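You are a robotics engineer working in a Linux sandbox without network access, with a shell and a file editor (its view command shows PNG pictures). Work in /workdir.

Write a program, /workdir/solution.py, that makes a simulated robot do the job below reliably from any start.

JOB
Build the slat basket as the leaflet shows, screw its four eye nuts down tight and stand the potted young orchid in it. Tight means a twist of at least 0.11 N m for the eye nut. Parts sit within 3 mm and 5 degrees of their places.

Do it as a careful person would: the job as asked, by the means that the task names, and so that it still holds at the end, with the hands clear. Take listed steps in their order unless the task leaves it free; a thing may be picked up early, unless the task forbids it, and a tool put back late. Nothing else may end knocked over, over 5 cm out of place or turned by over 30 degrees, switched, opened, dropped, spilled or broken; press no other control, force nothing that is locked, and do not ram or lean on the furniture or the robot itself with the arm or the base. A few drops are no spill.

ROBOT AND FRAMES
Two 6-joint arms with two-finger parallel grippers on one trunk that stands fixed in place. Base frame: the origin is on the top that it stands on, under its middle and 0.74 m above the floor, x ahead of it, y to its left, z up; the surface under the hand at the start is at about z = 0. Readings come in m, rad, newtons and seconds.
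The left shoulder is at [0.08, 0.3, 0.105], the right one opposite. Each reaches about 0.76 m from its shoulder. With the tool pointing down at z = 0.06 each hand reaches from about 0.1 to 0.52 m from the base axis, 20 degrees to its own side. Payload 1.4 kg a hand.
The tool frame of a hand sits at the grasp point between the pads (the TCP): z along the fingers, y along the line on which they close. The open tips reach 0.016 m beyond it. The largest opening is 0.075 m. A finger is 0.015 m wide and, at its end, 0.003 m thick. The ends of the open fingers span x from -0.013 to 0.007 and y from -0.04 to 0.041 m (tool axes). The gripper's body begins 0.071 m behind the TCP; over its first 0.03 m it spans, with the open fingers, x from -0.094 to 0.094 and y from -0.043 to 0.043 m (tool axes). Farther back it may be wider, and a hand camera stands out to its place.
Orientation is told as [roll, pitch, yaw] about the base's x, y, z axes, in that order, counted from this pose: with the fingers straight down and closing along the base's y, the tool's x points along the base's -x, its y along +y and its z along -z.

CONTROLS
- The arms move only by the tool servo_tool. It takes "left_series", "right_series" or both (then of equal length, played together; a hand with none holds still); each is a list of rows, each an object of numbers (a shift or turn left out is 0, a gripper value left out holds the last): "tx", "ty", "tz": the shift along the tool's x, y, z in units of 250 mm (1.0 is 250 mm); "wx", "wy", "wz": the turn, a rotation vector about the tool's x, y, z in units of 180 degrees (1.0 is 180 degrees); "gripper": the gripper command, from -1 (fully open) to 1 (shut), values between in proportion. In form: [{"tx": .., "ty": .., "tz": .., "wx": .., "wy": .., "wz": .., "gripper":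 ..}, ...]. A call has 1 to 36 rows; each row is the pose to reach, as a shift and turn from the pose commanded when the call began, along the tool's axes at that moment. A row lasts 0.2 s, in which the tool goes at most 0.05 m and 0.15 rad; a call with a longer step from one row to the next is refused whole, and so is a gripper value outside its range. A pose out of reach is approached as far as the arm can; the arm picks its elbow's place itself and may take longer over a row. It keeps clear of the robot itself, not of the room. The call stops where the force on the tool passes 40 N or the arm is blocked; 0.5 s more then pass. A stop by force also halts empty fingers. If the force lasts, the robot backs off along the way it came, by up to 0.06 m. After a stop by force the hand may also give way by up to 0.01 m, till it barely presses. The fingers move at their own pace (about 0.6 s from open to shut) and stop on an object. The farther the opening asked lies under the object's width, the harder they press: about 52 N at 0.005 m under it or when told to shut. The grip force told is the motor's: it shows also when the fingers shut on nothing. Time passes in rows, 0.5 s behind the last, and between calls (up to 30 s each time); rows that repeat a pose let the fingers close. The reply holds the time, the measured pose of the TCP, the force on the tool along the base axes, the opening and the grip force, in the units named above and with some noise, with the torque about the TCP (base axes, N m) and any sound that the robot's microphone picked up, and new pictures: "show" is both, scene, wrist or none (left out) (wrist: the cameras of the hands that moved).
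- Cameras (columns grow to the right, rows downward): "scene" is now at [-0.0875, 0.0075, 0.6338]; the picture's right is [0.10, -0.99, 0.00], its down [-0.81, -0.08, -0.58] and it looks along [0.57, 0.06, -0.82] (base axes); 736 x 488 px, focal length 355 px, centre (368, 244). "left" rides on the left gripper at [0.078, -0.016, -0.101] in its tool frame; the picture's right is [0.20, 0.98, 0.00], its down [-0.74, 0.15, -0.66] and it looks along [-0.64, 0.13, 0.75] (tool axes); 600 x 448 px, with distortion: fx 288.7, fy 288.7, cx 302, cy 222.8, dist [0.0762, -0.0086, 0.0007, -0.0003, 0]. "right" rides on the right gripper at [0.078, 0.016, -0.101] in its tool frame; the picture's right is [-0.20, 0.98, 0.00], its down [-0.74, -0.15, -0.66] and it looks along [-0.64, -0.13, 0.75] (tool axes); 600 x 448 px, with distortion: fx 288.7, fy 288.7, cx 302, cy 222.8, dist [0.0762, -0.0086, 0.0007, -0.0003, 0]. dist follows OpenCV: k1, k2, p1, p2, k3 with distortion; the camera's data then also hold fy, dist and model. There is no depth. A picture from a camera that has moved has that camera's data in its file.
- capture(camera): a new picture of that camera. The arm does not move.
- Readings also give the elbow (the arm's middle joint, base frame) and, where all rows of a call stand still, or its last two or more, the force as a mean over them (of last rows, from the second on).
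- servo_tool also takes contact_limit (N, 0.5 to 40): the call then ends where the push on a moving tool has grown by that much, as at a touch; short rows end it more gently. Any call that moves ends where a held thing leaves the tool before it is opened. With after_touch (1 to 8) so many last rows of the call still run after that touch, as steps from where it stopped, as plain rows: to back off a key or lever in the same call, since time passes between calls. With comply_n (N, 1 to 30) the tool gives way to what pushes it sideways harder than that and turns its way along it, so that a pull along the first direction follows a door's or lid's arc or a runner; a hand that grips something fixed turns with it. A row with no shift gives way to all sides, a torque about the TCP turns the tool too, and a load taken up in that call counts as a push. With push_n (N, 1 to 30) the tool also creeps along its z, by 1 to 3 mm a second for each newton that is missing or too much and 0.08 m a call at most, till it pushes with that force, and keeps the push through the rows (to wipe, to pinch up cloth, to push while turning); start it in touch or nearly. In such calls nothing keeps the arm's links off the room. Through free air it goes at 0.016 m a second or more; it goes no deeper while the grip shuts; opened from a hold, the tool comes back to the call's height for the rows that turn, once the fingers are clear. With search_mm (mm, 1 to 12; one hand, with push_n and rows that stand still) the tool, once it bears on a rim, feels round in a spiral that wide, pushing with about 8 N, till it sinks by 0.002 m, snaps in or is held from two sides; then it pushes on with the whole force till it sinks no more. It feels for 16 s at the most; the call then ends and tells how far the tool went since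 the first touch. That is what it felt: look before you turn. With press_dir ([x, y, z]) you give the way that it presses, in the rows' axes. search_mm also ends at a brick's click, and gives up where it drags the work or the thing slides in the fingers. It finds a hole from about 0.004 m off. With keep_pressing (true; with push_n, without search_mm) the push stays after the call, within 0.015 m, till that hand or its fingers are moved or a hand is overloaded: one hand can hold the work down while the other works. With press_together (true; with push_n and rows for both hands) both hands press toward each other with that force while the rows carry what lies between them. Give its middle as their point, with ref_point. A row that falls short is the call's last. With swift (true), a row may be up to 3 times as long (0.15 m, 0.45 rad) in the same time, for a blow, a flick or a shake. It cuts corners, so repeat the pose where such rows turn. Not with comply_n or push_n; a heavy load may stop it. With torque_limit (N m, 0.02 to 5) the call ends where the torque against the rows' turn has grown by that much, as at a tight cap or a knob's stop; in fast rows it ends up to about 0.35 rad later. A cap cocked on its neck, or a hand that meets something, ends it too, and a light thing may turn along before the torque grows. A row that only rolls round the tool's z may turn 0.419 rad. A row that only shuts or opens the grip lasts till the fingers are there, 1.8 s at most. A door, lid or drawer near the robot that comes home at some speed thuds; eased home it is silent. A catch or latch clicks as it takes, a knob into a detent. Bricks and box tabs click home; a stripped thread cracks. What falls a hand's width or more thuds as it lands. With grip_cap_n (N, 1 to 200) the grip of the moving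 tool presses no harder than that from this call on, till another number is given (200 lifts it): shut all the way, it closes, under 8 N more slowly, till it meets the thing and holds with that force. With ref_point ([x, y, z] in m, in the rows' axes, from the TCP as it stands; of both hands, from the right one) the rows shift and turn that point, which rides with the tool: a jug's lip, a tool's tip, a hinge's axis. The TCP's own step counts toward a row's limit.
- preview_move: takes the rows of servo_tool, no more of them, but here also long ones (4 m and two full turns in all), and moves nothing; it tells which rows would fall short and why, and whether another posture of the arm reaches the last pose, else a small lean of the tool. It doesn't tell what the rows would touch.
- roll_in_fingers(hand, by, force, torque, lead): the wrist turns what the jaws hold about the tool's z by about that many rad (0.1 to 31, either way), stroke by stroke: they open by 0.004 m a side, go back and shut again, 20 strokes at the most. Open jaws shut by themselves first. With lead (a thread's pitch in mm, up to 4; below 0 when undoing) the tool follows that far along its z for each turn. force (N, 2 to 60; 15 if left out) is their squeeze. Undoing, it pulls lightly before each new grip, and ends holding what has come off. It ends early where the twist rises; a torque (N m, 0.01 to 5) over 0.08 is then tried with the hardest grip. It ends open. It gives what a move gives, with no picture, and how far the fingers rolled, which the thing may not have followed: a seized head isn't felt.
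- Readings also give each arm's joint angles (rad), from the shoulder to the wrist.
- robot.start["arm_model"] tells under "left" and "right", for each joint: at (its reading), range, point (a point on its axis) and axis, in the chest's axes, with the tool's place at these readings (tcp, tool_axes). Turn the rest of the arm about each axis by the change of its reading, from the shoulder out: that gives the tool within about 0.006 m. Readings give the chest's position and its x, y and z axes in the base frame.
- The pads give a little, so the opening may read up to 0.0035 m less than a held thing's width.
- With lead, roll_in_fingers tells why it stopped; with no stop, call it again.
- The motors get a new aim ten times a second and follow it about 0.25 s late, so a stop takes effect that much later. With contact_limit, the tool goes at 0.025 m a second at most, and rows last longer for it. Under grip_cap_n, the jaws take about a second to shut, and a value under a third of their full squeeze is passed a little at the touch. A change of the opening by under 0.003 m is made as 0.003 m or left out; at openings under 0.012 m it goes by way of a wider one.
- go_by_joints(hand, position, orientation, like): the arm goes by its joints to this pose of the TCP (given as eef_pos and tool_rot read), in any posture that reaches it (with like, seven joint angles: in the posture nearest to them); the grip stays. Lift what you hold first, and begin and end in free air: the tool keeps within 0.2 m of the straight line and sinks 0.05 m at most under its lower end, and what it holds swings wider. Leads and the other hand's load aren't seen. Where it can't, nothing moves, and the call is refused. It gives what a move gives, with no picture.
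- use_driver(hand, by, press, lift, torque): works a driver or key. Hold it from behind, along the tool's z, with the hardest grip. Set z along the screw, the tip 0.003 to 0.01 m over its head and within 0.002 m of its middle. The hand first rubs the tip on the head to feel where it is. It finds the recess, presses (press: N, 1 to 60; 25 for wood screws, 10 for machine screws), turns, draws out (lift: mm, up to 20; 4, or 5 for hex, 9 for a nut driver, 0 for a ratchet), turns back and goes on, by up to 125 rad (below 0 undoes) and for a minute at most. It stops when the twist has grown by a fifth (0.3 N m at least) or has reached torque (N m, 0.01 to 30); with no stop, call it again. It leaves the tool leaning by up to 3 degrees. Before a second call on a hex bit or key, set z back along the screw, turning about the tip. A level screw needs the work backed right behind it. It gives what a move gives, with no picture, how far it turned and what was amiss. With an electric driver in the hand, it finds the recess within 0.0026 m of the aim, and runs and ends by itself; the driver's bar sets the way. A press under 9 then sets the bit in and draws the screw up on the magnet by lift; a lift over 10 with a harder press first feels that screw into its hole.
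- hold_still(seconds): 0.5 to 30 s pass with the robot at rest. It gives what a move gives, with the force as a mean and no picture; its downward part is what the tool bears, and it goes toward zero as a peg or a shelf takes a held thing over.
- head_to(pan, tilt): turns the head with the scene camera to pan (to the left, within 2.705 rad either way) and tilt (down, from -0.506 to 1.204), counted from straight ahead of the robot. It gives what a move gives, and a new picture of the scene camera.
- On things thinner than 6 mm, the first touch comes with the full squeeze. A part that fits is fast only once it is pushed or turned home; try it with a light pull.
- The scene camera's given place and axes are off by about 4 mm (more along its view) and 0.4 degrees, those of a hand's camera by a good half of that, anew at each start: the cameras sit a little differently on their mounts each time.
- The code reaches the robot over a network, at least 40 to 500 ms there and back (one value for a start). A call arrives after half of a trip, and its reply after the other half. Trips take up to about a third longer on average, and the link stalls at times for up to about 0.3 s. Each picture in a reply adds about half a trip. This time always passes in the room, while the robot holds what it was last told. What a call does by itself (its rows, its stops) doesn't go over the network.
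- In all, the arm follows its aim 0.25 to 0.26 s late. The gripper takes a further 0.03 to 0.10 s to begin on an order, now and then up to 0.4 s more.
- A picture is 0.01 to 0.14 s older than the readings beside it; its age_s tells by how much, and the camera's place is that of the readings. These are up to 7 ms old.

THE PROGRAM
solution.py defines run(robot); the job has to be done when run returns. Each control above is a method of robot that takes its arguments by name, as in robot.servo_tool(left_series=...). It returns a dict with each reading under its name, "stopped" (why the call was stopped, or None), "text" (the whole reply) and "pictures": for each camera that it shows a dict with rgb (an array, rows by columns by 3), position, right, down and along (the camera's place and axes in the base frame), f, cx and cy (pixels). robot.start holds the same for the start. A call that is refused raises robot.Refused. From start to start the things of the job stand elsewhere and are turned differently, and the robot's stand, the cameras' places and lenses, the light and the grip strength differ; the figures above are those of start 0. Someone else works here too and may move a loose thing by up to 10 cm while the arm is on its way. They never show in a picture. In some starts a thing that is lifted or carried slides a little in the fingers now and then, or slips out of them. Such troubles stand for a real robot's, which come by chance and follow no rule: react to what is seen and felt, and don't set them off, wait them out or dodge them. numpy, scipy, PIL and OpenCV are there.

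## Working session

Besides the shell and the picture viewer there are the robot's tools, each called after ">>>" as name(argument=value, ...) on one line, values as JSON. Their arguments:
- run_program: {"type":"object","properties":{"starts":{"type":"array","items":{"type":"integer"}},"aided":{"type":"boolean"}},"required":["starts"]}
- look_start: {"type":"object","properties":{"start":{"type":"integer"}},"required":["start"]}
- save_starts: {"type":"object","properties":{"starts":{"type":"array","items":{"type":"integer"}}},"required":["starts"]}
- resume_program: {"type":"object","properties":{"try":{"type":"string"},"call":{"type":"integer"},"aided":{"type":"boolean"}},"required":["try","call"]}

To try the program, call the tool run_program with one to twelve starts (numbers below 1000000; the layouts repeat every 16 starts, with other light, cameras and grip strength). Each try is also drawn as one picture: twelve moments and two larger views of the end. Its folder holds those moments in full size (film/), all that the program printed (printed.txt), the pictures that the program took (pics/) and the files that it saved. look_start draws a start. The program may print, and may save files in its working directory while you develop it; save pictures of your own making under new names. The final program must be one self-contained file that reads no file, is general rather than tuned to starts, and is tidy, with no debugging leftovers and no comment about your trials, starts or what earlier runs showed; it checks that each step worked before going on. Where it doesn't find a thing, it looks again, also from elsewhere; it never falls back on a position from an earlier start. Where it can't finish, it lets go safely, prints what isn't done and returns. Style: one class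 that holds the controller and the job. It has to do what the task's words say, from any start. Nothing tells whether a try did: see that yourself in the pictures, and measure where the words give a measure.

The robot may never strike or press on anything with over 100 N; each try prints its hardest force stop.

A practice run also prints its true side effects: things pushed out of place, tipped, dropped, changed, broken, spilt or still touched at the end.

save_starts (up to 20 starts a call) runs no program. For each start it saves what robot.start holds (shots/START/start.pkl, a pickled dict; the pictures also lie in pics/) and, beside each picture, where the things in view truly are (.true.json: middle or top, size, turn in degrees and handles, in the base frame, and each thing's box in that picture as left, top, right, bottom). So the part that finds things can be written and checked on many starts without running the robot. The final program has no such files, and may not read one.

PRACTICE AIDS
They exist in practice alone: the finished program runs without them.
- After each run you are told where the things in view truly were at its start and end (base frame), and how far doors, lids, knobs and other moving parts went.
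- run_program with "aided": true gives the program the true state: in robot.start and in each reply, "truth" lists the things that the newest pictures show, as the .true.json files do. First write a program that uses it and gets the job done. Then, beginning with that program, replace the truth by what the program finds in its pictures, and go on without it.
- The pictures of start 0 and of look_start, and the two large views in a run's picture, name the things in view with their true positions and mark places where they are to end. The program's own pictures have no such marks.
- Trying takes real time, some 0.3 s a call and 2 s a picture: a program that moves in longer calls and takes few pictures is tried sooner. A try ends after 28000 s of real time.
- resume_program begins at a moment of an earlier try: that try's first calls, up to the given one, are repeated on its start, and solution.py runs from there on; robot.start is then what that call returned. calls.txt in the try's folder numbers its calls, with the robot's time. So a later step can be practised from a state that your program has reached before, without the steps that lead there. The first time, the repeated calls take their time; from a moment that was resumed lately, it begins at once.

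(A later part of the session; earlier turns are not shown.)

```bash
cd /workdir; cat src/m_arm.py src/n_world.py
```

```text
class BasketBuilder:
    """Controls both arms and does the job."""

    def __init__(self, robot):
        self.robot = robot
        self.reply = robot.start
        self.arms = {hand: arm_geometry(robot.start, hand) for hand in HANDS}
        for hand, arm in self.arms.items():
            arm.shift, arm.errors, arm.doubt = np.zeros(3), np.zeros(len(ERROR_SIZES)), np.diag(ERROR_SIZES ** 2)
            arm.aim = self.read_pose(hand)
            arm.mount = inv(arm.aim) @ picture_pose(robot.start['pictures'][hand])
            arm.sightings, arm.stands, arm.shunned, arm.calibrated = [], [], [], False
            arm.load, arm.parked, arm.rests = None, False, 1
        self.basket = SimpleNamespace(form=FLOOR, shape=FLOOR.shape, pose=None, seats=[], nuts=[], loose=False)
        self.parts, self.unused = [], dict(COUNTS)
        self.fixtures, self.site, self.sited = np.zeros(GRID.shape[:2], np.float32), None, False

    # ------------------------------------------------------------ readings and calibration

    def call(self, control, **arguments):
        self.reply = {**self.reply, 'pictures': {}, **getattr(self.robot, control)(**arguments)}
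        return self.reply

    def read_pose(self, hand):
        rotation = Rotation.from_euler('xyz', self.reply[hand + '_tool_rot']).as_matrix() @ DOWN
        return frame(rotation, self.reply[hand + '_eef_pos'] + self.arms[hand].shift)

    def angles(self, hand):
        arm = self.arms[hand]
        return true_angles(arm, inverse(arm, self.read_pose(hand))[0], arm.errors)

    def tool(self, hand):
        """Where the tool is, as far as the calibration tells."""
        return forward(self.arms[hand], self.angles(hand))[0]

    def opening(self, hand):
        return self.reply[hand + '_grip_width']

    def motor_angles(self, hand, angles):
        """What the motors have to read for the joints to be at these angles."""
        arm = self.arms[hand]
        read = np.array(angles, float)
        for _ in range(3):
            read = read + angles - true_angles(arm, read, arm.errors)
        return read

    def look(self, hand):
        """The hand camera's view, from the last reply if that holds one."""
        if hand not in self.reply.get('pictures', {}):
            self.call('capture', camera=hand)
        arm, picture = self.arms[hand], self.reply['pictures'][hand]
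        read = inverse(arm, frame(EYE, arm.shift) @ picture_pose(picture) @ inv(arm.mount))[0]
        view = make_view(picture, camera_pose(arm, read, arm.errors))
        view.hand, view.read = hand, read
        view.tool = forward(arm, true_angles(arm, read, arm.errors))[0]
        for side in (-1, 1):
            finger = (FINGER + [0, self.opening(hand) / 2 + 0.001, 0]) * [1, side, 1]
            cover(view, place(view.tool, finger), 3)
        cover(view, place(view.tool, RAIL), 5)
        return view

    def seen_doubt(self, view, pose, doubt):
        """Covariance of where a thing of known pose appears, owing to the arm's play and to this
        doubt about its errors."""
        arm = self.arms[view.hand]
        relative = inv(view.pose) @ pose
        slopes = np.array([offset(pose, camera_pose(arm, view.read, arm.errors + 1e-4 * one) @ relative)
                           for one in np.eye(len(ERROR_SIZES))]).T / 1e-4
        play = slopes[:, :6] * PLAY
        return slopes @ doubt @ slopes.T + play @ play.T + spread(0.001, 0.001, 0.0002, 0.0002)

    def learn_errors(self, view, fit):
        """Take in a sighting of the basket; solve anew for the arm's errors and for where the basket
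        stood in each round of sightings."""
        arm, count = self.arms[view.hand], len(ERROR_SIZES)
        noise = self.seen_doubt(view, fit.pose, 0 * arm.doubt) + inv(fit.information + inv(spread(0.1, 0.1, 0.1, 0.1)))
        arm.sightings.append((view.read, inv(view.pose) @ fit.pose, np.linalg.cholesky(inv(noise)).T, len(arm.stands) - 1))
        read, seen, weight, which = (np.array(column) for column in zip(*arm.sightings))
        guesses = np.r_[0 * ERROR_SIZES, np.ravel(arm.stands)]
        sizes = np.r_[ERROR_SIZES, [0.008, 0.008, 0.02] * len(arm.stands)]

        def misfit(scaled):
            values = guesses + sizes * scaled
            poses = camera_pose(arm, read, values[:count]) @ seen
            due = values[count:].reshape(-1, 3)[which]
            steps = np.c_[rotvec(poses[:, :3, :3] @ about(2, -due[:, 2])), poses[:, :3, 3] - due * [1, 1, 0]]
            steps = np.einsum('nij,nj->ni', weight, steps)
            return np.r_[(steps / (1 + (steps ** 2).sum(1, keepdims=True) / 30) ** 0.25).ravel(), scaled]

        result = least_squares(misfit, np.r_[arm.errors / ERROR_SIZES, np.zeros(len(sizes) - count)], max_nfev=25)
        values = guesses + sizes * result.x
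        arm.errors, arm.limits = values[:count], arm.ranges + values[:6, None]
        arm.doubt = (inv(result.jac.T @ result.jac) * np.outer(sizes, sizes))[:count, :count]
        self.basket.pose = flat(*values[-3:])

    # ------------------------------------------------------------ moving

    def servo(self, hand, poses, opening=None, after=0, look=False, free=False, **options):
        """Play these poses (as the motors read them), one a row, and change the opening after so many.
        In free air the place where the tool comes to rest tells its aim. True if nothing stopped it."""
        arm = self.arms[hand]
        for begin in range(0, len(poses), 36):
            part, rows = poses[begin:begin + 36], []
            for number, step in enumerate(inv(arm.aim) @ np.array(part), begin):
                values = np.r_[step[:3, 3] / 0.25, rotvec(step[:3, :3]) / np.pi].round(7)
                rows.append(dict(zip(('tx', 'ty', 'tz', 'wx', 'wy', 'wz'), values.tolist())))
                if opening is not None and number >= after:
                    rows[-1]['gripper'] = float(np.clip(1 - 2 * opening / WIDEST, -1, 1))
            show = 'wrist' if look and begin + 36 >= len(poses) else 'none'
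            reply = self.call('servo_tool', **{hand + '_series': rows}, show=show, **options)
            if reply['stopped'] or 'out of reach' in reply['text']:
                arm.aim, arm.rests = self.read_pose(hand), 0
                return False
            arm.aim = part[-1]
        if free:
            arm.rests += 1
            arm.aim = nudge(arm.aim, offset(arm.aim, self.read_pose(hand)) / min(arm.rests, 12))
        return True

    def set_opening(self, hand, opening, **options):
        self.servo(hand, [self.arms[hand].aim] * 3, opening, **options)

    def rows_along(self, hand, angles, pace, start):
        """Rows from a pose (as read) through these joint angles, spaced by the pace (1 is the fastest)."""
        arm = self.arms[hand]
        read = np.vstack([inverse(arm, start)[0], self.motor_angles(hand, angles)])
        fine = np.vstack([np.linspace(a, b, 20, endpoint=False) for a, b in zip(read, read[1:])] + [read[-1:]])
        poses = forward(arm, fine)[0]
        turns = norm(rotvec(poses[1:, :3, :3] @ np.swapaxes(poses[:-1, :3, :3], 1, 2)), axis=1)
        effort = np.maximum(norm(np.diff(poses[:, :3, 3], axis=0), axis=1) / 0.045, turns / 0.135)
        effort = np.r_[0, np.cumsum(effort / np.repeat(np.broadcast_to(pace, len(angles)), 20) + 1e-9)]
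        marks = np.linspace(0, effort[-1], int(effort[-1]) + 2)[1:]
        return list(forward(arm, np.array([np.interp(marks, effort, joint) for joint in fine.T]).T)[0])

    def line(self, hand, goal):
        """Joint angles along the straight way to a pose."""
        start = self.tool(hand)
        step = offset(start, goal)
        count = 1 + int(max(norm(step[:3]) / 0.1, norm(step[3:]) / 0.01))
        angles, margins = inverse(self.arms[hand], nudge(start, np.arange(1, count + 1)[:, None] / count * step))
        if margins.min() < -0.03:
            raise Setback('a pose is out of reach')
        return angles

    def move(self, hand, goal, pace=0.4, **options):
        """Go straight to a pose in free air and come to rest there."""
        rows = self.rows_along(hand, self.line(hand, goal), pace, self.arms[hand].aim)
        self.arrive(hand, rows + rows[-1:], **options)

    def arrive(self, hand, rows, **options):
        arrived = self.servo(hand, rows, free=True, **options)
        self.check_load(hand)
        if not arrived:
            self.arms[hand].shunned.append(rows[-1])
            raise Setback('the arm was stopped on its way')

    def glide(self, hand, goal, pace, **options):
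        """Go straight to a pose, keeping the tool's present lag behind its aim. True if nothing stopped it."""
        start = self.read_pose(hand)
        lag = offset(start, self.arms[hand].aim)
        rows = self.rows_along(hand, self.line(hand, goal), pace, start)
        return self.servo(hand, [nudge(row, lag) for row in rows], **options)

    def settle(self, hand, goal, within, tries):
        """Take out what is left of the way to a pose."""
        for _ in range(tries):
            miss = offset(self.tool(hand), goal)
            if norm(miss[3:5]) < within and abs(miss[5]) < 2 * within and norm(miss[:3]) < 0.01:
                return
            self.glide(hand, goal, 0.3)

    def lower(self, hand, goal, beyond, pace, limit, **options):
        """Go down to a pose and a little beyond it, till something is touched. How far above the pose that is."""
        gap = np.inf
        for _ in range(4):
            untouched = self.glide(hand, raised(goal, -beyond), pace, contact_limit=limit, **options)
            before, gap = gap, self.tool(hand)[2, 3] - goal[2, 3]
            if untouched or gap < 0.0015 or before - gap < 0.001:
                break
        return gap

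    def press(self, hand, goal):
        """Go down to a pose, or bear lightly on what is met before it, and take a picture."""
        gap = self.lower(hand, goal, 0, 0.07, 5)
        self.servo(hand, [raised(self.arms[hand].aim, -0.0016 * (gap > 0.002))], look=True)

    def check_load(self, hand):
        load = self.arms[hand].load
        if load and not -0.004 < self.opening(hand) - load.form.width < 0.004:
            self.arms[hand].load = None
            raise Setback(f'the {load.form.kind} is not in the fingers')
    # ------------------------------------------------------------ finding things

    def things(self, but=None):
        """The basket and the loose parts, as far as they stand on the table."""
        loads = [but, *(arm.load for arm in self.arms.values())]
        return [thing for thing in (self.basket, *self.parts)
                if thing.pose is not None and all(thing is not load for load in loads)]

    def forget(self, thing):
        self.parts = [part for part in self.parts if part is not thing]

    def missing(self, kind):
        return self.unused[kind] - sum(part.form.kind == kind for part in self.parts)

    def hide_robot(self, view):
        """Mark what the head's column and the arms hide from a camera."""
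        if not view.hand:
            cover(view, np.vstack([end + 0.04 * BALL for end in np.array([(0, 0, 0), (-0.1, 0, 0.35)])]), 2)
        for hand, arm in self.arms.items():
            if hand != view.hand:
                tool, joints = forward(arm, self.angles(hand))
                cover(view, np.vstack([arm.base + z * UP + 0.048 * BALL for z in (0, 0.095)]), 2)
            if not view.hand:
                for ends in zip(joints, joints[1:]):
                    cover(view, np.vstack([end + 0.045 * BALL for end in ends]), 2)
                cover(view, place(tool, np.vstack([PALM, FINGER_EDGES])), 2)

    def within_reach(self):
        nearest = np.min([norm(GRID - arm.base, axis=2) for arm in self.arms.values()], axis=0)
        return (nearest < 0.68) & (GRID[..., 0] > -0.1)

    def find_basket(self, view):
        """The basket's pose as this view shows it, or None. Its last known place is tried first."""
        basket = self.basket

        def guesses():
            if basket.pose is not None:
                yield [basket.pose]
            level = FLOOR_TOP + LAYER * len(basket.seats) / 4
            for foot in sightings(view, FLOOR.patch, ANY, level, self.within_reach(), 5):
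                yield [foot @ flat(0, 0, quarter * np.pi / 2) for quarter in range(4 if basket.seats else 2)]

        for poses in guesses():
            fits = [locate(view, basket.shape, pose, spread(0.01, 0.08, 0.008, 0.001)) for pose in poses]
            best = max(filter(None, fits), key=merit, default=None)
            if best and merit(best) > FOUND:
                return grounded(best.pose)
        return None

    def find_parts(self, view):
        """Add the loose parts that this view shows to those already known."""
        def hide(thing):
            for piece in thing.shape.pieces:
                cover(view, place(thing.pose, piece), 1)

        for thing in self.things():
            hide(thing)
        for kind, forms in FORMS.items():
            if self.missing(kind) > 0:
                form = forms[0]
                feet = sightings(view, form.patch, form.colour, form.level, self.within_reach(), self.missing(kind) + 4)
                found = filter(None, (identify(view, forms, foot) for foot in feet))
                for part in sorted(found, key=lambda part: -part.merit):
                    alone = all(apart(part.pose, thing.pose) > 0.015 for thing in self.things())
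                    if alone and self.missing(kind) > 0 and part.merit > FOUND:
                        self.parts.append(part)
                        hide(part)

    def scene_view(self, pan, tilt):
        picture = self.call('head_to', pan=pan, tilt=tilt)['pictures']['scene']
        view = make_view(picture, picture_pose(picture))
        self.hide_robot(view)
        return view

    def may_be_there(self, view, part):
        """Whether a known part is hidden from this view, or seen in its place."""
        others = [(other.shape, other.pose) for other in self.things(but=part)]
        if in_sight(view, place(part.pose, np.vstack(part.shape.pieces)), others).mean() < 0.7:
            return True
        found = identify(view, [part.form], grounded(part.pose @ inv(part.form.rest)))
        return bool(found) and found.merit > FOUND and apart(found.pose, part.pose) < 0.02

    def survey(self):
        """Find the basket, the loose parts and whatever else stands on the table."""
        for hand in HANDS:
            self.park(hand)
        for pan, tilt in ((0.0, 1.0), (0.3, 0.85), (-0.3, 1.15)):
            view = self.scene_view(pan, tilt)
            pose = self.find_basket(view)
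            if pose is not None:
                break
        else:
            raise Setback('the basket is not to be seen')
        self.basket.pose, self.site = pose, pose if self.sited else self.site
        self.parts = [part for part in self.parts if self.may_be_there(view, part)]
        self.find_parts(view)
        self.fixtures = fixtures(view)
        for hand in HANDS:
            if any(self.missing(kind) for kind in COUNTS):
                self.search(hand)

    def search(self, hand):
        """Look for the parts that are still missing with a hand's camera, all round its arm."""
        arm = self.arms[hand]
        self.calibrate(hand)
        for swing in np.sign(arm.base[1]) * np.array([-0.5, 0.3, 1.1, -1.2]):
            reach, lean = np.meshgrid([0.16, 0.22, 0.28], [0, 0.3, -0.3])
            poses = flat(*arm.base[:2], swing) @ frame(about(1, -lean.ravel()) @ DOWN, np.outer(reach, EYE[0]) + 0.16 * UP)
            costs = self.rate(hand, poses, WIDEST, self.field())
            if costs.min() < 4 and any(self.missing(kind) for kind in COUNTS):
                self.travel(hand, poses[costs.argmin()], WIDEST, look=True)
                view = self.look(hand)
                self.hide_robot(view)
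                self.find_parts(view)

    def sight(self, view, thing, side, yaw):
        """The fit of a thing in a hand's view, within these errors of its known pose; or None."""
        arm = self.arms[view.hand]
        others = [(other.shape, other.pose) for other in self.things(but=thing)
                  if other.form.kind in ('floor', 'orchid') and apart(other.pose, thing.pose) < 0.2]
        if arm.load:
            others.append((arm.load.shape, view.tool @ arm.load.held))
        doubt = self.seen_doubt(view, thing.pose, arm.doubt) + spread(0.003, yaw, side, 0.001)
        fit = locate(view, thing.shape, thing.pose, doubt, others)
        return fit if fit and merit(fit) > 1.3 else None

    def sight_load(self, view):
        """Find out how the load sits in the fingers."""
        self.check_load(view.hand)
        load = self.arms[view.hand].load
        axes = np.kron(np.eye(2), view.tool[:3, :3])
        doubt = axes @ np.diag(np.square(load.form.play)) @ axes.T
        for start, widen in ((load.taken, 1), (load.held, 1 if load.form.kind == 'nut' else 16)):
            fit = locate(view, load.shape, view.tool @ start, widen * doubt)
            if fit:
                load.held = inv(view.tool) @ fit.pose
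                return True
        return False

    def calibrate(self, hand):
        """Learn an arm's errors by looking at the basket from postures as unlike as can be. The arm's
        foot is then taken to stand so that it sees the basket where the other cameras do."""
        arm, basket = self.arms[hand], self.basket
        if arm.calibrated:
            return
        bearing = np.arctan2(*(basket.pose[:2, 3] - arm.base[:2])[::-1])
        yaw, tilt, lean, back, height = np.array(list(itertools.product(
            bearing + np.arange(-3, 4) * 0.45, (0, 0.3, 0.6), (-0.35, 0, 0.35), (-0.02, 0.06, 0.14, 0.22), (0.145, 0.18)))).T
        poses = flat(*basket.pose[:2, 3], yaw) @ frame(about(1, -tilt) @ about(0, lean) @ DOWN, np.c_[-back, 0 * back, height])
        middles = place(inv(poses @ arm.mount), basket.pose[None, :3, 3] + FLOOR_TOP * UP)[:, 0]
        costs = self.rate(hand, poses, WIDEST, self.field()) + 8 * norm(middles, axis=1)
        costs[(abs(middles[:, :2]) > middles[:, 2:] * [0.5, 0.45]).any(1)] = np.inf
        angles, unlike = inverse(arm, poses)[0], np.full(len(poses), 1.5)
        arm.stands.append([*basket.pose[:2, 3], yaw_of(basket.pose)])
        first, wanted, seen = basket.pose, 3 if len(arm.sightings) > 3 else 5, 0
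        for _ in range(wanted + 2):
            best = (costs - 2 * unlike).argmin()
            if seen == wanted or costs[best] > 12:
                break
            unlike, costs[best] = np.minimum(unlike, norm((angles - angles[best]) * [2, 2, 2, 2, 2, 1], axis=1)), np.inf
            self.travel(hand, poses[best], WIDEST, look=True)
            view = self.look(hand)
            fit = self.sight(view, basket, 0.003 if seen else 0.008, 0.02)
            if fit:
                self.learn_errors(view, fit)
                seen += 1
        if seen < 3:
            raise Setback('the basket is not where it was seen')
        shift = first[:3, 3] - basket.pose[:3, 3]
        arm.base, arm.shift, arm.calibrated = arm.base + shift, arm.shift + shift, True
        arm.aim, basket.pose = frame(EYE, shift) @ arm.aim, frame(EYE, shift) @ basket.pose
```

```bash
cd /workdir; cat src/o_plan.py
```

```text
    # ------------------------------------------------------------ finding room

    def field(self, things=None, table=0.0, extra=()):
        """Height maps of the fixtures, the robot's feet and these things, grown by each of the margins."""
        heights = np.maximum(self.fixtures, np.float32(table))
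        for x, top in ((0, 0.12), (-0.03, 0.22), (-0.06, 0.6)):  # the head's column leans back
            stamp(heights, 0.04 * BALL + (x, 0, top))
        for arm in self.arms.values():
            stamp(heights, arm.base + 0.055 * BALL + 0.1 * UP)
            stamp(heights, arm.base + BALL * [0.055, 0.15, 0.006])
        things = self.things() if things is None else things
        for shape, pose in [*((thing.shape, thing.pose) for thing in things), *extra]:
            for piece in shape.pieces:
                stamp(heights, place(pose, piece))
        return [cv2.dilate(heights + np.float32(margin) * (heights > 0), disc(margin)) for margin in MARGINS]

    def crowding(self, hand, angles, opening, field, load=None):
        """The cost of how near hand, arm and load come to other things in these postures."""
        tool, joints = forward(self.arms[hand], angles)
        carried = [PALM] + [(FINGER_EDGES + [0, opening / 2, 0]) * [1, side, 1] for side in (-1, 1)]
        if load:
            carried.append(place(load.held, np.vstack(load.shape.pieces)))
        links = (joints[:, 1:, None] + 0.045 * BALL[8:]).reshape(len(angles), 18, 3)
        return closeness(np.concatenate([place(tool, np.vstack(carried)), links], axis=1), field)

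    def rate(self, hand, poses, opening=0.0, field=None):
        """The cost of tool poses: for being near the arm's limits or near a pose that has failed, for
        folding the arm tightly, and for being crowded. It is infinite out of reach."""
        arm = self.arms[hand]
        angles, margins = inverse(arm, poses)
        reached = margins > 0.05
        costs = np.where(reached, 0.08 / np.maximum(margins, 0.05) + 15 * np.maximum(angles[..., 2] - 2.35, 0), np.inf)
        for failed in arm.shunned:
            costs += 4 * (norm((poses - failed) * [1, 1, 1, 6], axis=(-2, -1)) < 0.45)
        if field is not None:
            costs[reached] += self.crowding(hand, angles[reached], opening, field)
        return costs

    def ladder(self, hand, pose):
        """Heights and joint angles of steps up from a pose, with the tool leaned outward and drawn in
        no more than its reach demands."""
        arm = self.arms[hand]
        outward = unit((pose[:3, 3] - arm.base) * [1, 1, 0])
        lean, draw = (values.ravel() for values in np.meshgrid(np.arange(0, 1, 0.04), np.arange(0, 0.3, 0.01)))
        heights, rungs = [pose[2, 3]], [inverse(arm, pose)[0]]
        for lift in np.arange(0.02, 0.3 - pose[2, 3], 0.02):
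            steps = np.c_[np.outer(lean, np.cross(outward, UP)), lift * UP - np.outer(draw, outward)]
            angles, margins = inverse(arm, nudge(pose, steps))
            costs = np.where(margins > 0.03, lean + 6 * draw, np.inf)
            if np.isfinite(costs.min()):
                heights.append(pose[2, 3] + lift)
                rungs.append(angles[costs.argmin()])
        return np.array(heights), np.array(rungs)

    def travel(self, hand, goal, opening=None, look=False):
        """Go to a pose, or with None to the parking posture, as low as whatever stands in between allows."""
        arm = self.arms[hand]
        if goal is not None:
            self.park(HANDS[hand == HANDS[0]])
        parking = np.ones(1), PARKED[None]
        ladders = (self.ladder(hand, self.tool(hand)) if self.tool(hand)[2, 3] < 0.3 else (np.ones(1), self.angles(hand)[None]),
                   parking if goal is None else self.ladder(hand, goal))
        field, ways = self.field(table=0.001), []
        for height in np.arange(0.04, 0.32, 0.02):
            up, down = (rungs[:np.searchsorted(heights, height) + 1] for heights, rungs in ladders)
            across = np.linspace(up[-1], down[-1], 40)
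            costs = self.crowding(hand, across, max(self.opening(hand), opening or 0), field, arm.load)
            ways.append((costs.max() + 4 * costs.mean() + 2 * height, up[1:], across[-1:], down[-2::-1]))
        _, up, across, down = min(ways, key=lambda way: way[0])
        pace = np.r_[[0.7] * len(up), 1, [0.7] * len(down)]
        rows = self.rows_along(hand, np.vstack([up, across, down]), pace, arm.aim)
        arm.parked = False
        self.arrive(hand, rows + rows[-1:] * look, opening=opening, after=len(rows) // 2, look=look)
        arm.parked = goal is None

    def park(self, hand):
        if not self.arms[hand].parked:
            self.travel(hand, None)

    # ------------------------------------------------------------ choosing

    def ways(self, kind):
        """The places that a thing of this kind can take next, and for each the poses that it has to pass."""
        if kind == 'floor':
            return [None, None], np.array([self.site @ flat(0, 0, flip, [0, 0.03]) for flip in (0, np.pi)])
        places, poses = zip(*ways_in(kind, self.basket.seats, self.basket.nuts))
        return places, self.site @ np.array(poses)

    def way_costs(self, hand, holds, poses, opening, field):
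        """The cost of each way for each hold."""
        return self.rate(hand, poses @ inv(holds)[:, None, None], opening, field).mean(2)

    def grip_costs(self, form, poses, field):
        """By hand, pose and grip: the cost of picking a thing up there, and of getting it to its place from that hold."""
        costs, beside = [], self.field([part for part in self.parts if part.form is not form])
        for hand in HANDS:
            after = np.where(form.fit, 0.0, DETOUR)
            if form.becomes:
                after += DETOUR
            else:
                way = self.way_costs(hand, form.holds[form.fit], self.ways(form.kind)[1], form.width + 0.012, beside)
                after[form.fit] = np.minimum(way.min(1), DETOUR)
            tools = poses[:, None] @ form.grips
            costs.append(after + form.costs + 0.3 * self.arms[hand].parked + self.rate(hand, tools, form.opening, field)
                         + self.rate(hand, raised(tools, form.hovers[0])) / 2)
        return np.array(costs)

    def choose_grip(self, things):
        """The hand, thing and grip that cost least. If all are hemmed in, a neighbour of theirs is chosen."""
        neighbours = [part for part in self.parts if 0 < min(apart(part.pose, thing.pose) for thing in things) < 0.16]
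        for group in (things, neighbours):
            costs = np.array([self.best_grip(thing) for thing in group]).reshape(-1, 3)
            if costs[:, 0].min(initial=np.inf) < BLOCKED:
                best = costs[:, 0].argmin()
                return HANDS[int(costs[best, 1])], group[best], int(costs[best, 2])
        raise Setback(f'there is no way to grip the {things[0].form.kind}')

    def best_grip(self, thing):
        costs = self.grip_costs(thing.form, thing.pose[None], self.field(self.things(but=thing)))[:, 0]
        return costs.min(), *np.unravel_index(costs.argmin(), costs.shape)

    def choose_way(self, hand, kind):
        """The place that the load is to take and its pose there (in the site's frame); None if it
        isn't of this kind, or if the hand can't get it there from this hold."""
        load = self.arms[hand].load
        if load.form.kind != kind or load.form.becomes or not load.form.fit[load.grip]:
            return None
        places, poses = self.ways(load.form.kind)
        costs = self.way_costs(hand, load.held[None], poses, load.form.width + 0.012, self.field(self.parts))[0]
        return (places[costs.argmin()], inv(self.site) @ poses[costs.argmin(), 0]) if costs.min() < 2 * DETOUR else None

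    def choose_spot(self, hand):
        """A clear spot for the load from which it is easy to go on: the form it will rest in, its
        foot, and its pose as it is let go."""
        load, rng = self.arms[hand].load, np.random.default_rng(0)
        tipped = load.form.becomes and load.form.fit[load.grip]
        form, releases = (load.form.becomes, load.form.release) if tipped else (load.form, load.form.rest[None])
        field = self.field(extra=[] if self.sited else [(basket_shape(list(itertools.product(range(4), (-1, 1)))), self.site)])
        feet = flat(*rng.uniform((0.05, -0.55, 0), (0.55, 0.55, 2 * np.pi), (4000, 3)).T)
        costs = 2 * closeness(place(feet @ form.rest, np.vstack(form.shape.pieces)), field)
        costs += np.where(apart(feet, load.pose) < 0.12, 3, apart(feet, self.tool(hand)))
        feet, costs = feet[costs < 12], costs[costs < 12]
        tools = feet[:, None] @ releases @ inv(load.held)
        putting = self.rate(hand, tools, load.form.opening, field) + self.rate(hand, raised(tools, 0.03)) / 2
        costs += putting.min(1)
        few = np.argsort(costs + rng.uniform(0, 3, len(costs)))[:200]
        costs = costs[few] + self.grip_costs(form, feet[few] @ form.rest, field).min((0, 2))
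        if not costs.min(initial=np.inf) < BLOCKED + DETOUR:
            raise Setback(f'there is no room for the {form.kind}')
        best = few[costs.argmin()]
        return form, feet[best], feet[best] @ releases[putting[best].argmin()]

    def in_the_way(self, site):
        """The parts that lie where the basket would stand."""
        def near(part):
            points = place(inv(site) @ part.pose, np.vstack(part.shape.pieces))
            return (abs(points[:, :2]).max(1) < LENGTH / 2 + (0.05 if part.form.kind == 'orchid' else 0.022)).any()
        return [] if apart(site, self.basket.pose) == 0 else [part for part in self.parts if near(part)]

    def choose_site(self):
        """Where to build: there the arms reach all seats and rods well, and little has to be moved."""
        x, y, yaw = (values.ravel() for values in np.meshgrid(
            np.arange(0.2, 0.29, 0.015), np.arange(-0.12, 0.13, 0.03), np.arange(0, np.pi, np.pi / 12)))
        sites, field = np.concatenate([self.basket.pose[None], flat(x, y, yaw)]), self.field([])
        costs = np.r_[0, np.full(len(x), 3.0)] + closeness(place(sites, np.vstack(FLOOR.shape.pieces)), field)
        for kind, (form, *_) in reversed(FORMS.items()):
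            ways, holds = ways_in(kind, [], []), form.holds[form.fit & (form.costs < 0.2)]
            holds = holds[np.unique(holds[:, :3, 2].round(2), axis=0, return_index=True)[1]]
            for spot in {spot for spot, _ in ways}:
                poses = np.array([poses for where, poses in ways if where == spot][::1 + (len(ways) > 20)])
                tools = sites[:, None, None, None] @ (poses @ inv(holds)[:, None, None])
                each = np.array([self.rate(hand, tools, form.width, field).mean(3).min((1, 2)) for hand in HANDS])
                costs += np.minimum(each.min(0), 20) + 0.25 * np.minimum(each.max(0), 3)
                sites, costs = sites[costs < costs.min() + 10], costs[costs < costs.min() + 10]
        return min(zip(sites, costs), key=lambda site: site[1] + 1.5 * len(self.in_the_way(site[0])))[0]
```

```bash
cd /workdir; cat src/p_job.py
```

```text
    # ------------------------------------------------------------ picking up and putting down

    def take(self, hand, thing, grip):
        """Grip a thing and lift it a little. False if it doesn't lie as it was thought to."""
        form = thing.form
        hold, side, yaw = form.grips[grip], 0.009, 0.1
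        self.travel(hand, raised(thing.pose @ hold, form.hovers[0]), form.opening, look=True)
        for hover in form.hovers[1:] + form.hovers[-1:] * 3:
            view, expected = self.look(hand), thing.pose
            fit = self.sight(view, thing, side, yaw)
            if not fit:
                self.arms[hand].shunned.append(thing.pose @ hold)
                self.find_again(view, thing)
                return False
            thing.pose, side, yaw = fit.pose, 0.002, 0.03
            if self.turned_over(view, thing) or apart(fit.pose, expected) > 0.03:
                return False
            miss = offset(self.tool(hand), raised(thing.pose @ hold, hover))
            if norm(miss[3:]) < 0.01 and norm(miss[:3]) < 0.15:
                break
            self.move(hand, raised(thing.pose @ hold, hover), look=True)
        self.grasp(hand, thing, grip)
        self.move(hand, raised(thing.pose @ hold, min(form.hovers[0], 0.035)), look=True)
        self.sight_load(self.look(hand))
        return True

    def grasp(self, hand, thing, grip):
        """From just above a thing, grip it."""
        arm, form = self.arms[hand], thing.form
        goal = thing.pose @ form.grips[grip]
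        self.move(hand, raised(goal, 0.013))
        self.settle(hand, raised(goal, 0.013), 0.0012, 2)
        gap = self.lower(hand, goal, 0.003, 0.05, 3) if form.touch else self.lower(hand, goal, 0, 0.12, 8)
        if gap > 0.004:
            arm.shunned.append(goal)
            raise Setback(f'the fingers met something at the {form.kind}')
        self.set_opening(hand, 0, grip_cap_n=form.squeeze)
        self.forget(thing)
        arm.load, thing.grip = thing, grip
        thing.held = thing.taken = gripped(form, inv(self.tool(hand)) @ thing.pose)
        self.check_load(hand)

    def turned_over(self, view, thing):
        """Whether a slat's holes show that it lies on another face than was thought; it is then noted so."""
        darkness = holes_show(view, thing.pose) if 'slat' in thing.form.kind else None
        if darkness is None or (darkness < 0.35) == bool(thing.form.becomes):
            return False
        foot = grounded(thing.pose @ inv(thing.form.rest))
        thing.form = FORMS[thing.form.kind][int(darkness < 0.35)]
        thing.pose = foot @ thing.form.rest
        return True

    def find_again(self, view, thing):
        """Look for a part, which isn't where it was expected, in the rest of the hand's view."""
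        count = len(self.parts)
        self.forget(thing)
        if thing is not self.basket:
            self.hide_robot(view)
            self.find_parts(view)
        if thing is self.basket or len(self.parts) < count:
            raise Setback(f'the {thing.form.kind} is not where it was seen')

    def pick_up(self, choices):
        """Take up the easiest of the things that a function lists, and tell with which hand."""
        for _ in range(6):
            if not choices():
                raise Setback('a part is not to be found')
            hand, thing, grip = self.choose_grip(choices())
            if not self.arms[hand].calibrated:
                self.calibrate(hand)
            elif self.take(hand, thing, grip):
                return hand
        raise Setback('a part could not be picked up')

    def lay(self, hand, pose):
        """Set the load down on the table in this pose and let it go."""
        load = self.arms[hand].load
        self.travel(hand, raised(pose @ inv(load.held), 0.03), look=True)
        self.sight_load(self.look(hand))
        goal = pose @ inv(load.held)
        self.move(hand, raised(goal, 0.01))
        if self.lower(hand, goal, 0.008, 0.05, 3) > 0.009:
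            self.arms[hand].shunned.append(goal)
            raise Setback(f'something lies under the {load.form.kind}')
        self.let_go(hand, load.form.opening)

    def let_go(self, hand, opening):
        self.check_load(hand)
        self.set_opening(hand, opening)
        self.arms[hand].load = None

    def put_down(self, hand):
        """Put the load where it is out of the way and easy to go on with."""
        part = self.arms[hand].load
        form, foot, release = self.choose_spot(hand)
        self.lay(hand, release)
        part.form, part.pose = form, foot @ form.rest
        if part is not self.basket:
            self.parts.append(part)

    # ------------------------------------------------------------ the steps of the job

    def set_up_floor(self):
        """Clear a site that both arms reach and stand the basket's floor on it."""
        basket = self.basket
        if self.site is None:
            self.site = self.choose_site()
        turned = abs(wrap(yaw_of(self.site) - yaw_of(basket.pose), np.pi))
        if apart(self.site, basket.pose) < 0.012 and turned < 0.15:
            self.site, self.sited = basket.pose, True
        elif self.in_the_way(self.site):
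            self.put_down(self.pick_up(lambda: self.in_the_way(self.site)))
        else:
            hand = self.pick_up(lambda: [basket])
            way = self.choose_way(hand, 'floor')
            if not way:
                return self.put_down(hand)
            self.lay(hand, self.site @ way[1])
            basket.pose = self.site @ way[1]
            for arm in self.arms.values():
                arm.calibrated = False
            self.calibrate(hand)

    def add(self, kind):
        """Bring a part into the basket, or a step nearer to that."""
        hand = self.pick_up(lambda: [part for part in self.parts if part.form.kind == kind])
        way = self.choose_way(hand, kind)
        if not way:
            return self.put_down(hand)
        {'nut': self.mount_nut, 'orchid': self.stand_orchid}.get(kind, self.thread_slat)(hand, *way)

    def note(self, kind, count=1):
        """Note that the basket has gained a part, or lost one."""
        self.unused[kind] -= count
        self.basket.shape = basket_shape(self.basket.seats, self.basket.nuts)

    def sight_basket(self, view, doubt):
        """The basket's pose as a hand's view shows it, within this distance of its known one."""
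        fit = self.sight(view, self.basket, doubt, 10 * doubt)
        if not fit:
            raise Setback('the basket is not where it was seen')
        self.site = self.basket.pose = grounded(fit.pose)
        return fit.pose

    def compare(self, hand, doubt=0.002):
        """Find the load and the basket in the hand's view. Tells the basket's pose as seen, and the load's in its frame."""
        view = self.look(hand)
        self.sight_load(view)
        basket = self.sight_basket(view, doubt)
        return basket, inv(basket) @ view.tool @ self.arms[hand].load.held

    def bring_over(self, hand, pose, within=0.002):
        """Carry the load to a pose in the basket's frame, and tell the basket's pose as seen from there."""
        load = self.arms[hand].load
        self.travel(hand, self.basket.pose @ raised(pose, 0.004) @ inv(load.held), look=True)
        for doubt in (0.006, 0.002, 0.002):
            basket, found = self.compare(hand, doubt)
            miss = offset(found, pose)
            if norm(miss[3:5]) < within and norm(miss[:3]) < 0.03:
                break
            self.move(hand, basket @ pose @ inv(load.held), look=True)
        return basket

    def onto_rods(self, hand, pose, holes, entered, tries):
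        """Lower the load, which has holes in its underside, onto the rods' tips until they have entered
        to under a height. Its pose (in the basket's frame) has these holes on the table. Each new try
        makes up for the misses so far and goes a little to another side. Tells the basket's pose, or
        None if they don't enter."""
        arm, bias = self.arms[hand], np.zeros(2)
        basket = self.bring_over(hand, raised(pose, ROD_TOP + 0.007))
        for attempt in range(tries):
            aside = bias + 0.0006 * np.sqrt(max(attempt - 1, 0)) * about(2, 2.4 * attempt)[:2, 0]
            goal = basket @ flat(*aside) @ pose @ inv(arm.load.held)
            self.settle(hand, raised(goal, ROD_TOP + 0.003), 0.0005, 3)
            self.press(hand, raised(goal, ROD_TOP - 0.009))
            basket, found = self.compare(hand)
            misses = place(found, holes) - place(pose, holes)
            if misses[:, 2].max() < entered and norm(misses[:, :2], axis=1).max() < 0.0025:
                return basket
            bias = np.clip((bias + aside - misses[:, :2].mean(0)) / 2, -0.002, 0.002)
            self.glide(hand, raised(self.tool(hand), ROD_TOP + 0.005 - misses[:, 2].min()), 0.2)
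        return None

    def thread_slat(self, hand, seat, pose):
        """Slide the held slat down two rods into its seat."""
        load, holes = self.arms[hand].load, np.array([(-SPAN, 0, -LAYER), (SPAN, 0, -LAYER)]) / 2
        basket = self.onto_rods(hand, raised(pose, LAYER / 2 - pose[2, 3]), holes, ROD_TOP - 0.004, 8)
        if basket is None:
            raise Setback('the slat does not go onto the rods')
        gap = self.lower(hand, basket @ pose @ inv(load.held), 0, 0.2, 10)
        if gap > 0.004:
            raise Setback('the slat sticks on the rods')
        self.let_go(hand, 0.03)
        self.basket.seats.append(seat)
        self.note(load.form.kind)

    def mount_nut(self, hand, rod, pose):
        """Set the held nut on a rod's tip and screw it down."""
        pose = grounded(pose)
        for _ in range(3):
            self.gauge(hand, flat(-0.018 * np.sign(pose[0, 3]), 0, 0, STACK_TOP) @ pose)
            if self.onto_rods(hand, pose, np.zeros((1, 3)), ROD_TOP - 0.001, 3) is not None:
                self.basket.nuts.append(rod)
                self.note('nut')
                return self.screw(hand, 0.0)
        raise Setback('the nut does not go onto its rod')

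    def gauge(self, hand, pose):
        """Stand the held nut on a top slat. A picture tells only on which ray it lies; its height there tells where."""
        arm, nut = self.arms[hand], self.arms[hand].load
        basket = self.bring_over(hand, raised(pose, 0.014), 0.004)
        self.press(hand, basket @ raised(pose, -0.008) @ inv(nut.held))
        basket, found = self.compare(hand)
        eye = place(found @ inv(nut.held), arm.mount[:3, 3])
        ray = found[:3, 3] - eye
        if abs(found[2, 3] - STACK_TOP) < 0.007:
            nut.held = nut.taken = nut.held @ inv(found) @ frame(found[:3, :3], eye + ray * (STACK_TOP - eye[2]) / ray[2])
        self.glide(hand, raised(self.tool(hand), 0.014), 0.2)

    def screw(self, hand, angle):
        """Turn the held nut, which is this far into a half turn, down until it is tight. While it turns
        the hand bears on it, slanting toward the basket's middle, or the basket would turn along."""
        arm, nut = self.arms[hand], self.arms[hand].load
        axis = self.tool(hand) @ nut.held
        axis = flat(*axis[:2, 3], yaw_of(axis) + angle, axis[2, 3])
        wanted = PUSH * (UP - 0.15 * unit((self.basket.pose - axis)[:3, 3] * [1, 1, 0]))
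        sinks = np.array([-0.005 * UP, 0 * UP])  # of the aim: a fixed part, and one that turns with the hand
        arm.load, self.basket.loose, stops = None, True, 0

        def sweep(end, step=1.0, sunk=False):
            angles = np.linspace(angle, end, 2 + int(abs(end - angle) / step))
            shifts = frame(EYE, sunk * (sinks[0] + about(2, -angles) @ sinks[1]))
            tools = shifts @ axis @ flat(0, 0, -angles) @ inv(nut.held)
            return list(forward(arm, self.motor_angles(hand, inverse(arm, tools)[0]))[0])

        def bear(end, step=1.0, **limit):
            """Turn on to an angle with the aim sunk, and learn from the force how to sink it. Tells the twist."""
            nonlocal angle
            rows = sweep(end, step, True)
            if self.servo(hand, [arm.aim] + rows + rows[-1:], 0, swift=True, **limit):
                angle, miss = end, np.clip((self.reply[hand + '_force'] - wanted) / STIFFNESS, -0.003, 0.003) / 2
                sinks[:] = np.clip(sinks + [miss, about(2, angle) @ miss], (-0.005, -0.005, -0.011), 0.005)
            else:
                angle += wrap(yaw_of(axis) - yaw_of(self.tool(hand) @ nut.held) - angle)
                sinks[:] *= 1 if self.twisted() else 0.7
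            if abs(self.opening(hand) - nut.form.width) > 0.002:
                raise Setback('the fingers missed the eye of the nut')
            return self.reply[hand + '_wrist_torque'][2]

        def lean():
            for _ in range(3):
                bear(angle)
                if norm(self.reply[hand + '_force'] - wanted) < 0.25 * PUSH:
                    return

        def wring():
            """Turn on in small steps. Tells the twist that is reached, as a mean of two readings."""
            lean()
            twists = [bear(angle + 0.11, 0.04)]
            while len(twists) < 2 or len(twists) < 4 and np.mean(twists[-2:]) < TIGHT:
                twists.append(bear(angle + 0.11, 0.04))
            return np.mean(sorted(twists)[-2:])

        for _ in range(24):
            lean()
            bear(np.pi, 0.25, torque_limit=SEATED)
            stops = stops + 1 if self.twisted() else 0
            tight = stops > 0 and wring() > SEATED / stops
            if tight or angle > np.pi - 0.3:
                self.servo(hand, sweep(angle) + ([] if tight else sweep(angle - np.pi, 0.42)), 0.038, after=1, swift=True)
                angle -= np.pi
            if tight:
                self.basket.loose = False
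                return
        raise Setback('the nut does not come tight')

    def twisted(self):
        """Whether the last move was ended by its limit on the torque."""
        return 'torque' in (self.reply['stopped'] or '')

    def resume_nut(self):
        """Grip the last nut, which was let go before it was tight, and go on screwing it down."""
        basket, form = self.basket, FORMS['nut'][0]
        ways = np.array([poses for _, poses in ways_in('nut', [], set(range(4)) - {basket.nuts[-1]})])
        costs = [self.way_costs(hand, form.holds[:1], basket.pose @ ways, 0.038, self.field(self.parts))[0] for hand in HANDS]
        side, way = np.unravel_index(np.argmin(costs), np.shape(costs))
        hand, start = HANDS[side], raised(ways[way, 1], -0.005)
        self.calibrate(hand)
        self.travel(hand, raised(basket.pose @ start @ form.grips[0], 0.03), 0.038, look=True)
        view = self.look(hand)
        start = self.sight_basket(view, 0.006) @ start
        fits = [locate(view, form.shape, start @ flat(0, 0, -angle), spread(0.02, 0.15, 0.001, 0.002))
                for angle in np.arange(12) * np.pi / 12]
        fit = max(filter(None, fits), key=merit, default=None)
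        if not fit or merit(fit) < FOUND:
            basket.nuts, basket.loose = basket.nuts[:-1], False
            self.note('nut', -1)
            raise Setback('the nut has come off its rod')
        angle = (yaw_of(start) - yaw_of(fit.pose)) % np.pi
        pose = flat(*fit.pose[:2, 3], yaw_of(start) - angle, fit.pose[2, 3])
        self.grasp(hand, SimpleNamespace(form=form, shape=form.shape, pose=pose), 0)
        self.screw(hand, angle)

    def stand_orchid(self, hand, _, pose):
        """Lower the held pot onto the middle of the basket's floor."""
        pot = self.arms[hand].load
        basket = self.bring_over(hand, raised(pose, 0.1))
        for tries_left in (2, 1, 0):
            self.move(hand, basket @ raised(pose, 0.012) @ inv(pot.held), look=True)
            basket, _ = self.compare(hand)
            goal = basket @ pose @ inv(pot.held)
            self.settle(hand, raised(goal, 0.005), 0.0006, 3)
            if self.lower(hand, goal, 0.005, 0.04, 3) > 0.004:
                raise Setback('something lies under the orchid')
            self.let_go(hand, 0.068)
            self.move(hand, raised(goal, 0.03), look=True)
            view, pot.pose = self.look(hand), basket @ pose
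            fits = self.sight(view, pot, 0.002, 0.001), self.sight(view, self.basket, 0.002, 0.02)
            if not all(fits) or apart(fits[0].pose, fits[1].pose) < 0.0018 or not tries_left:
                return self.note('orchid')
            pot.pose = fits[0].pose
            self.grasp(hand, pot, pot.grip)

    # ------------------------------------------------------------ the whole job

    def next_step(self):
        """What has to be done next, as a method with its arguments; None when all is done."""
        if not self.sited:
            return self.set_up_floor,
        if self.basket.loose:
            return self.resume_nut,
        if len(self.basket.seats) < 8:
            return self.add, layer_kind(len(self.basket.seats) // 2)
        return next(((self.add, kind) for kind in ('nut', 'orchid') if self.unused[kind]), None)

    def empty_hands(self):
        for hand, arm in self.arms.items():
            if arm.load:
                self.put_down(hand)
            elif self.opening(hand) < FLOOR.opening:
                self.set_opening(hand, FLOOR.opening)

    def build(self):
        upset, idle = True, 0
        while idle < PATIENCE:
            state = self.sited, dict(self.unused)
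            try:
                if upset:
                    self.empty_hands()
                    self.survey()
                upset, step = False, self.next_step()
                if not step:
                    break
                step[0](*step[1:])
            except (Setback, self.robot.Refused, ValueError, cv2.error) as trouble:
                print(f'Setback: {trouble}.')
                upset = True
            idle = idle + 1 if state == (self.sited, self.unused) else 0
        for hand in HANDS:
            self.park(hand)


def run(robot):
    BasketBuilder(robot).build()
```

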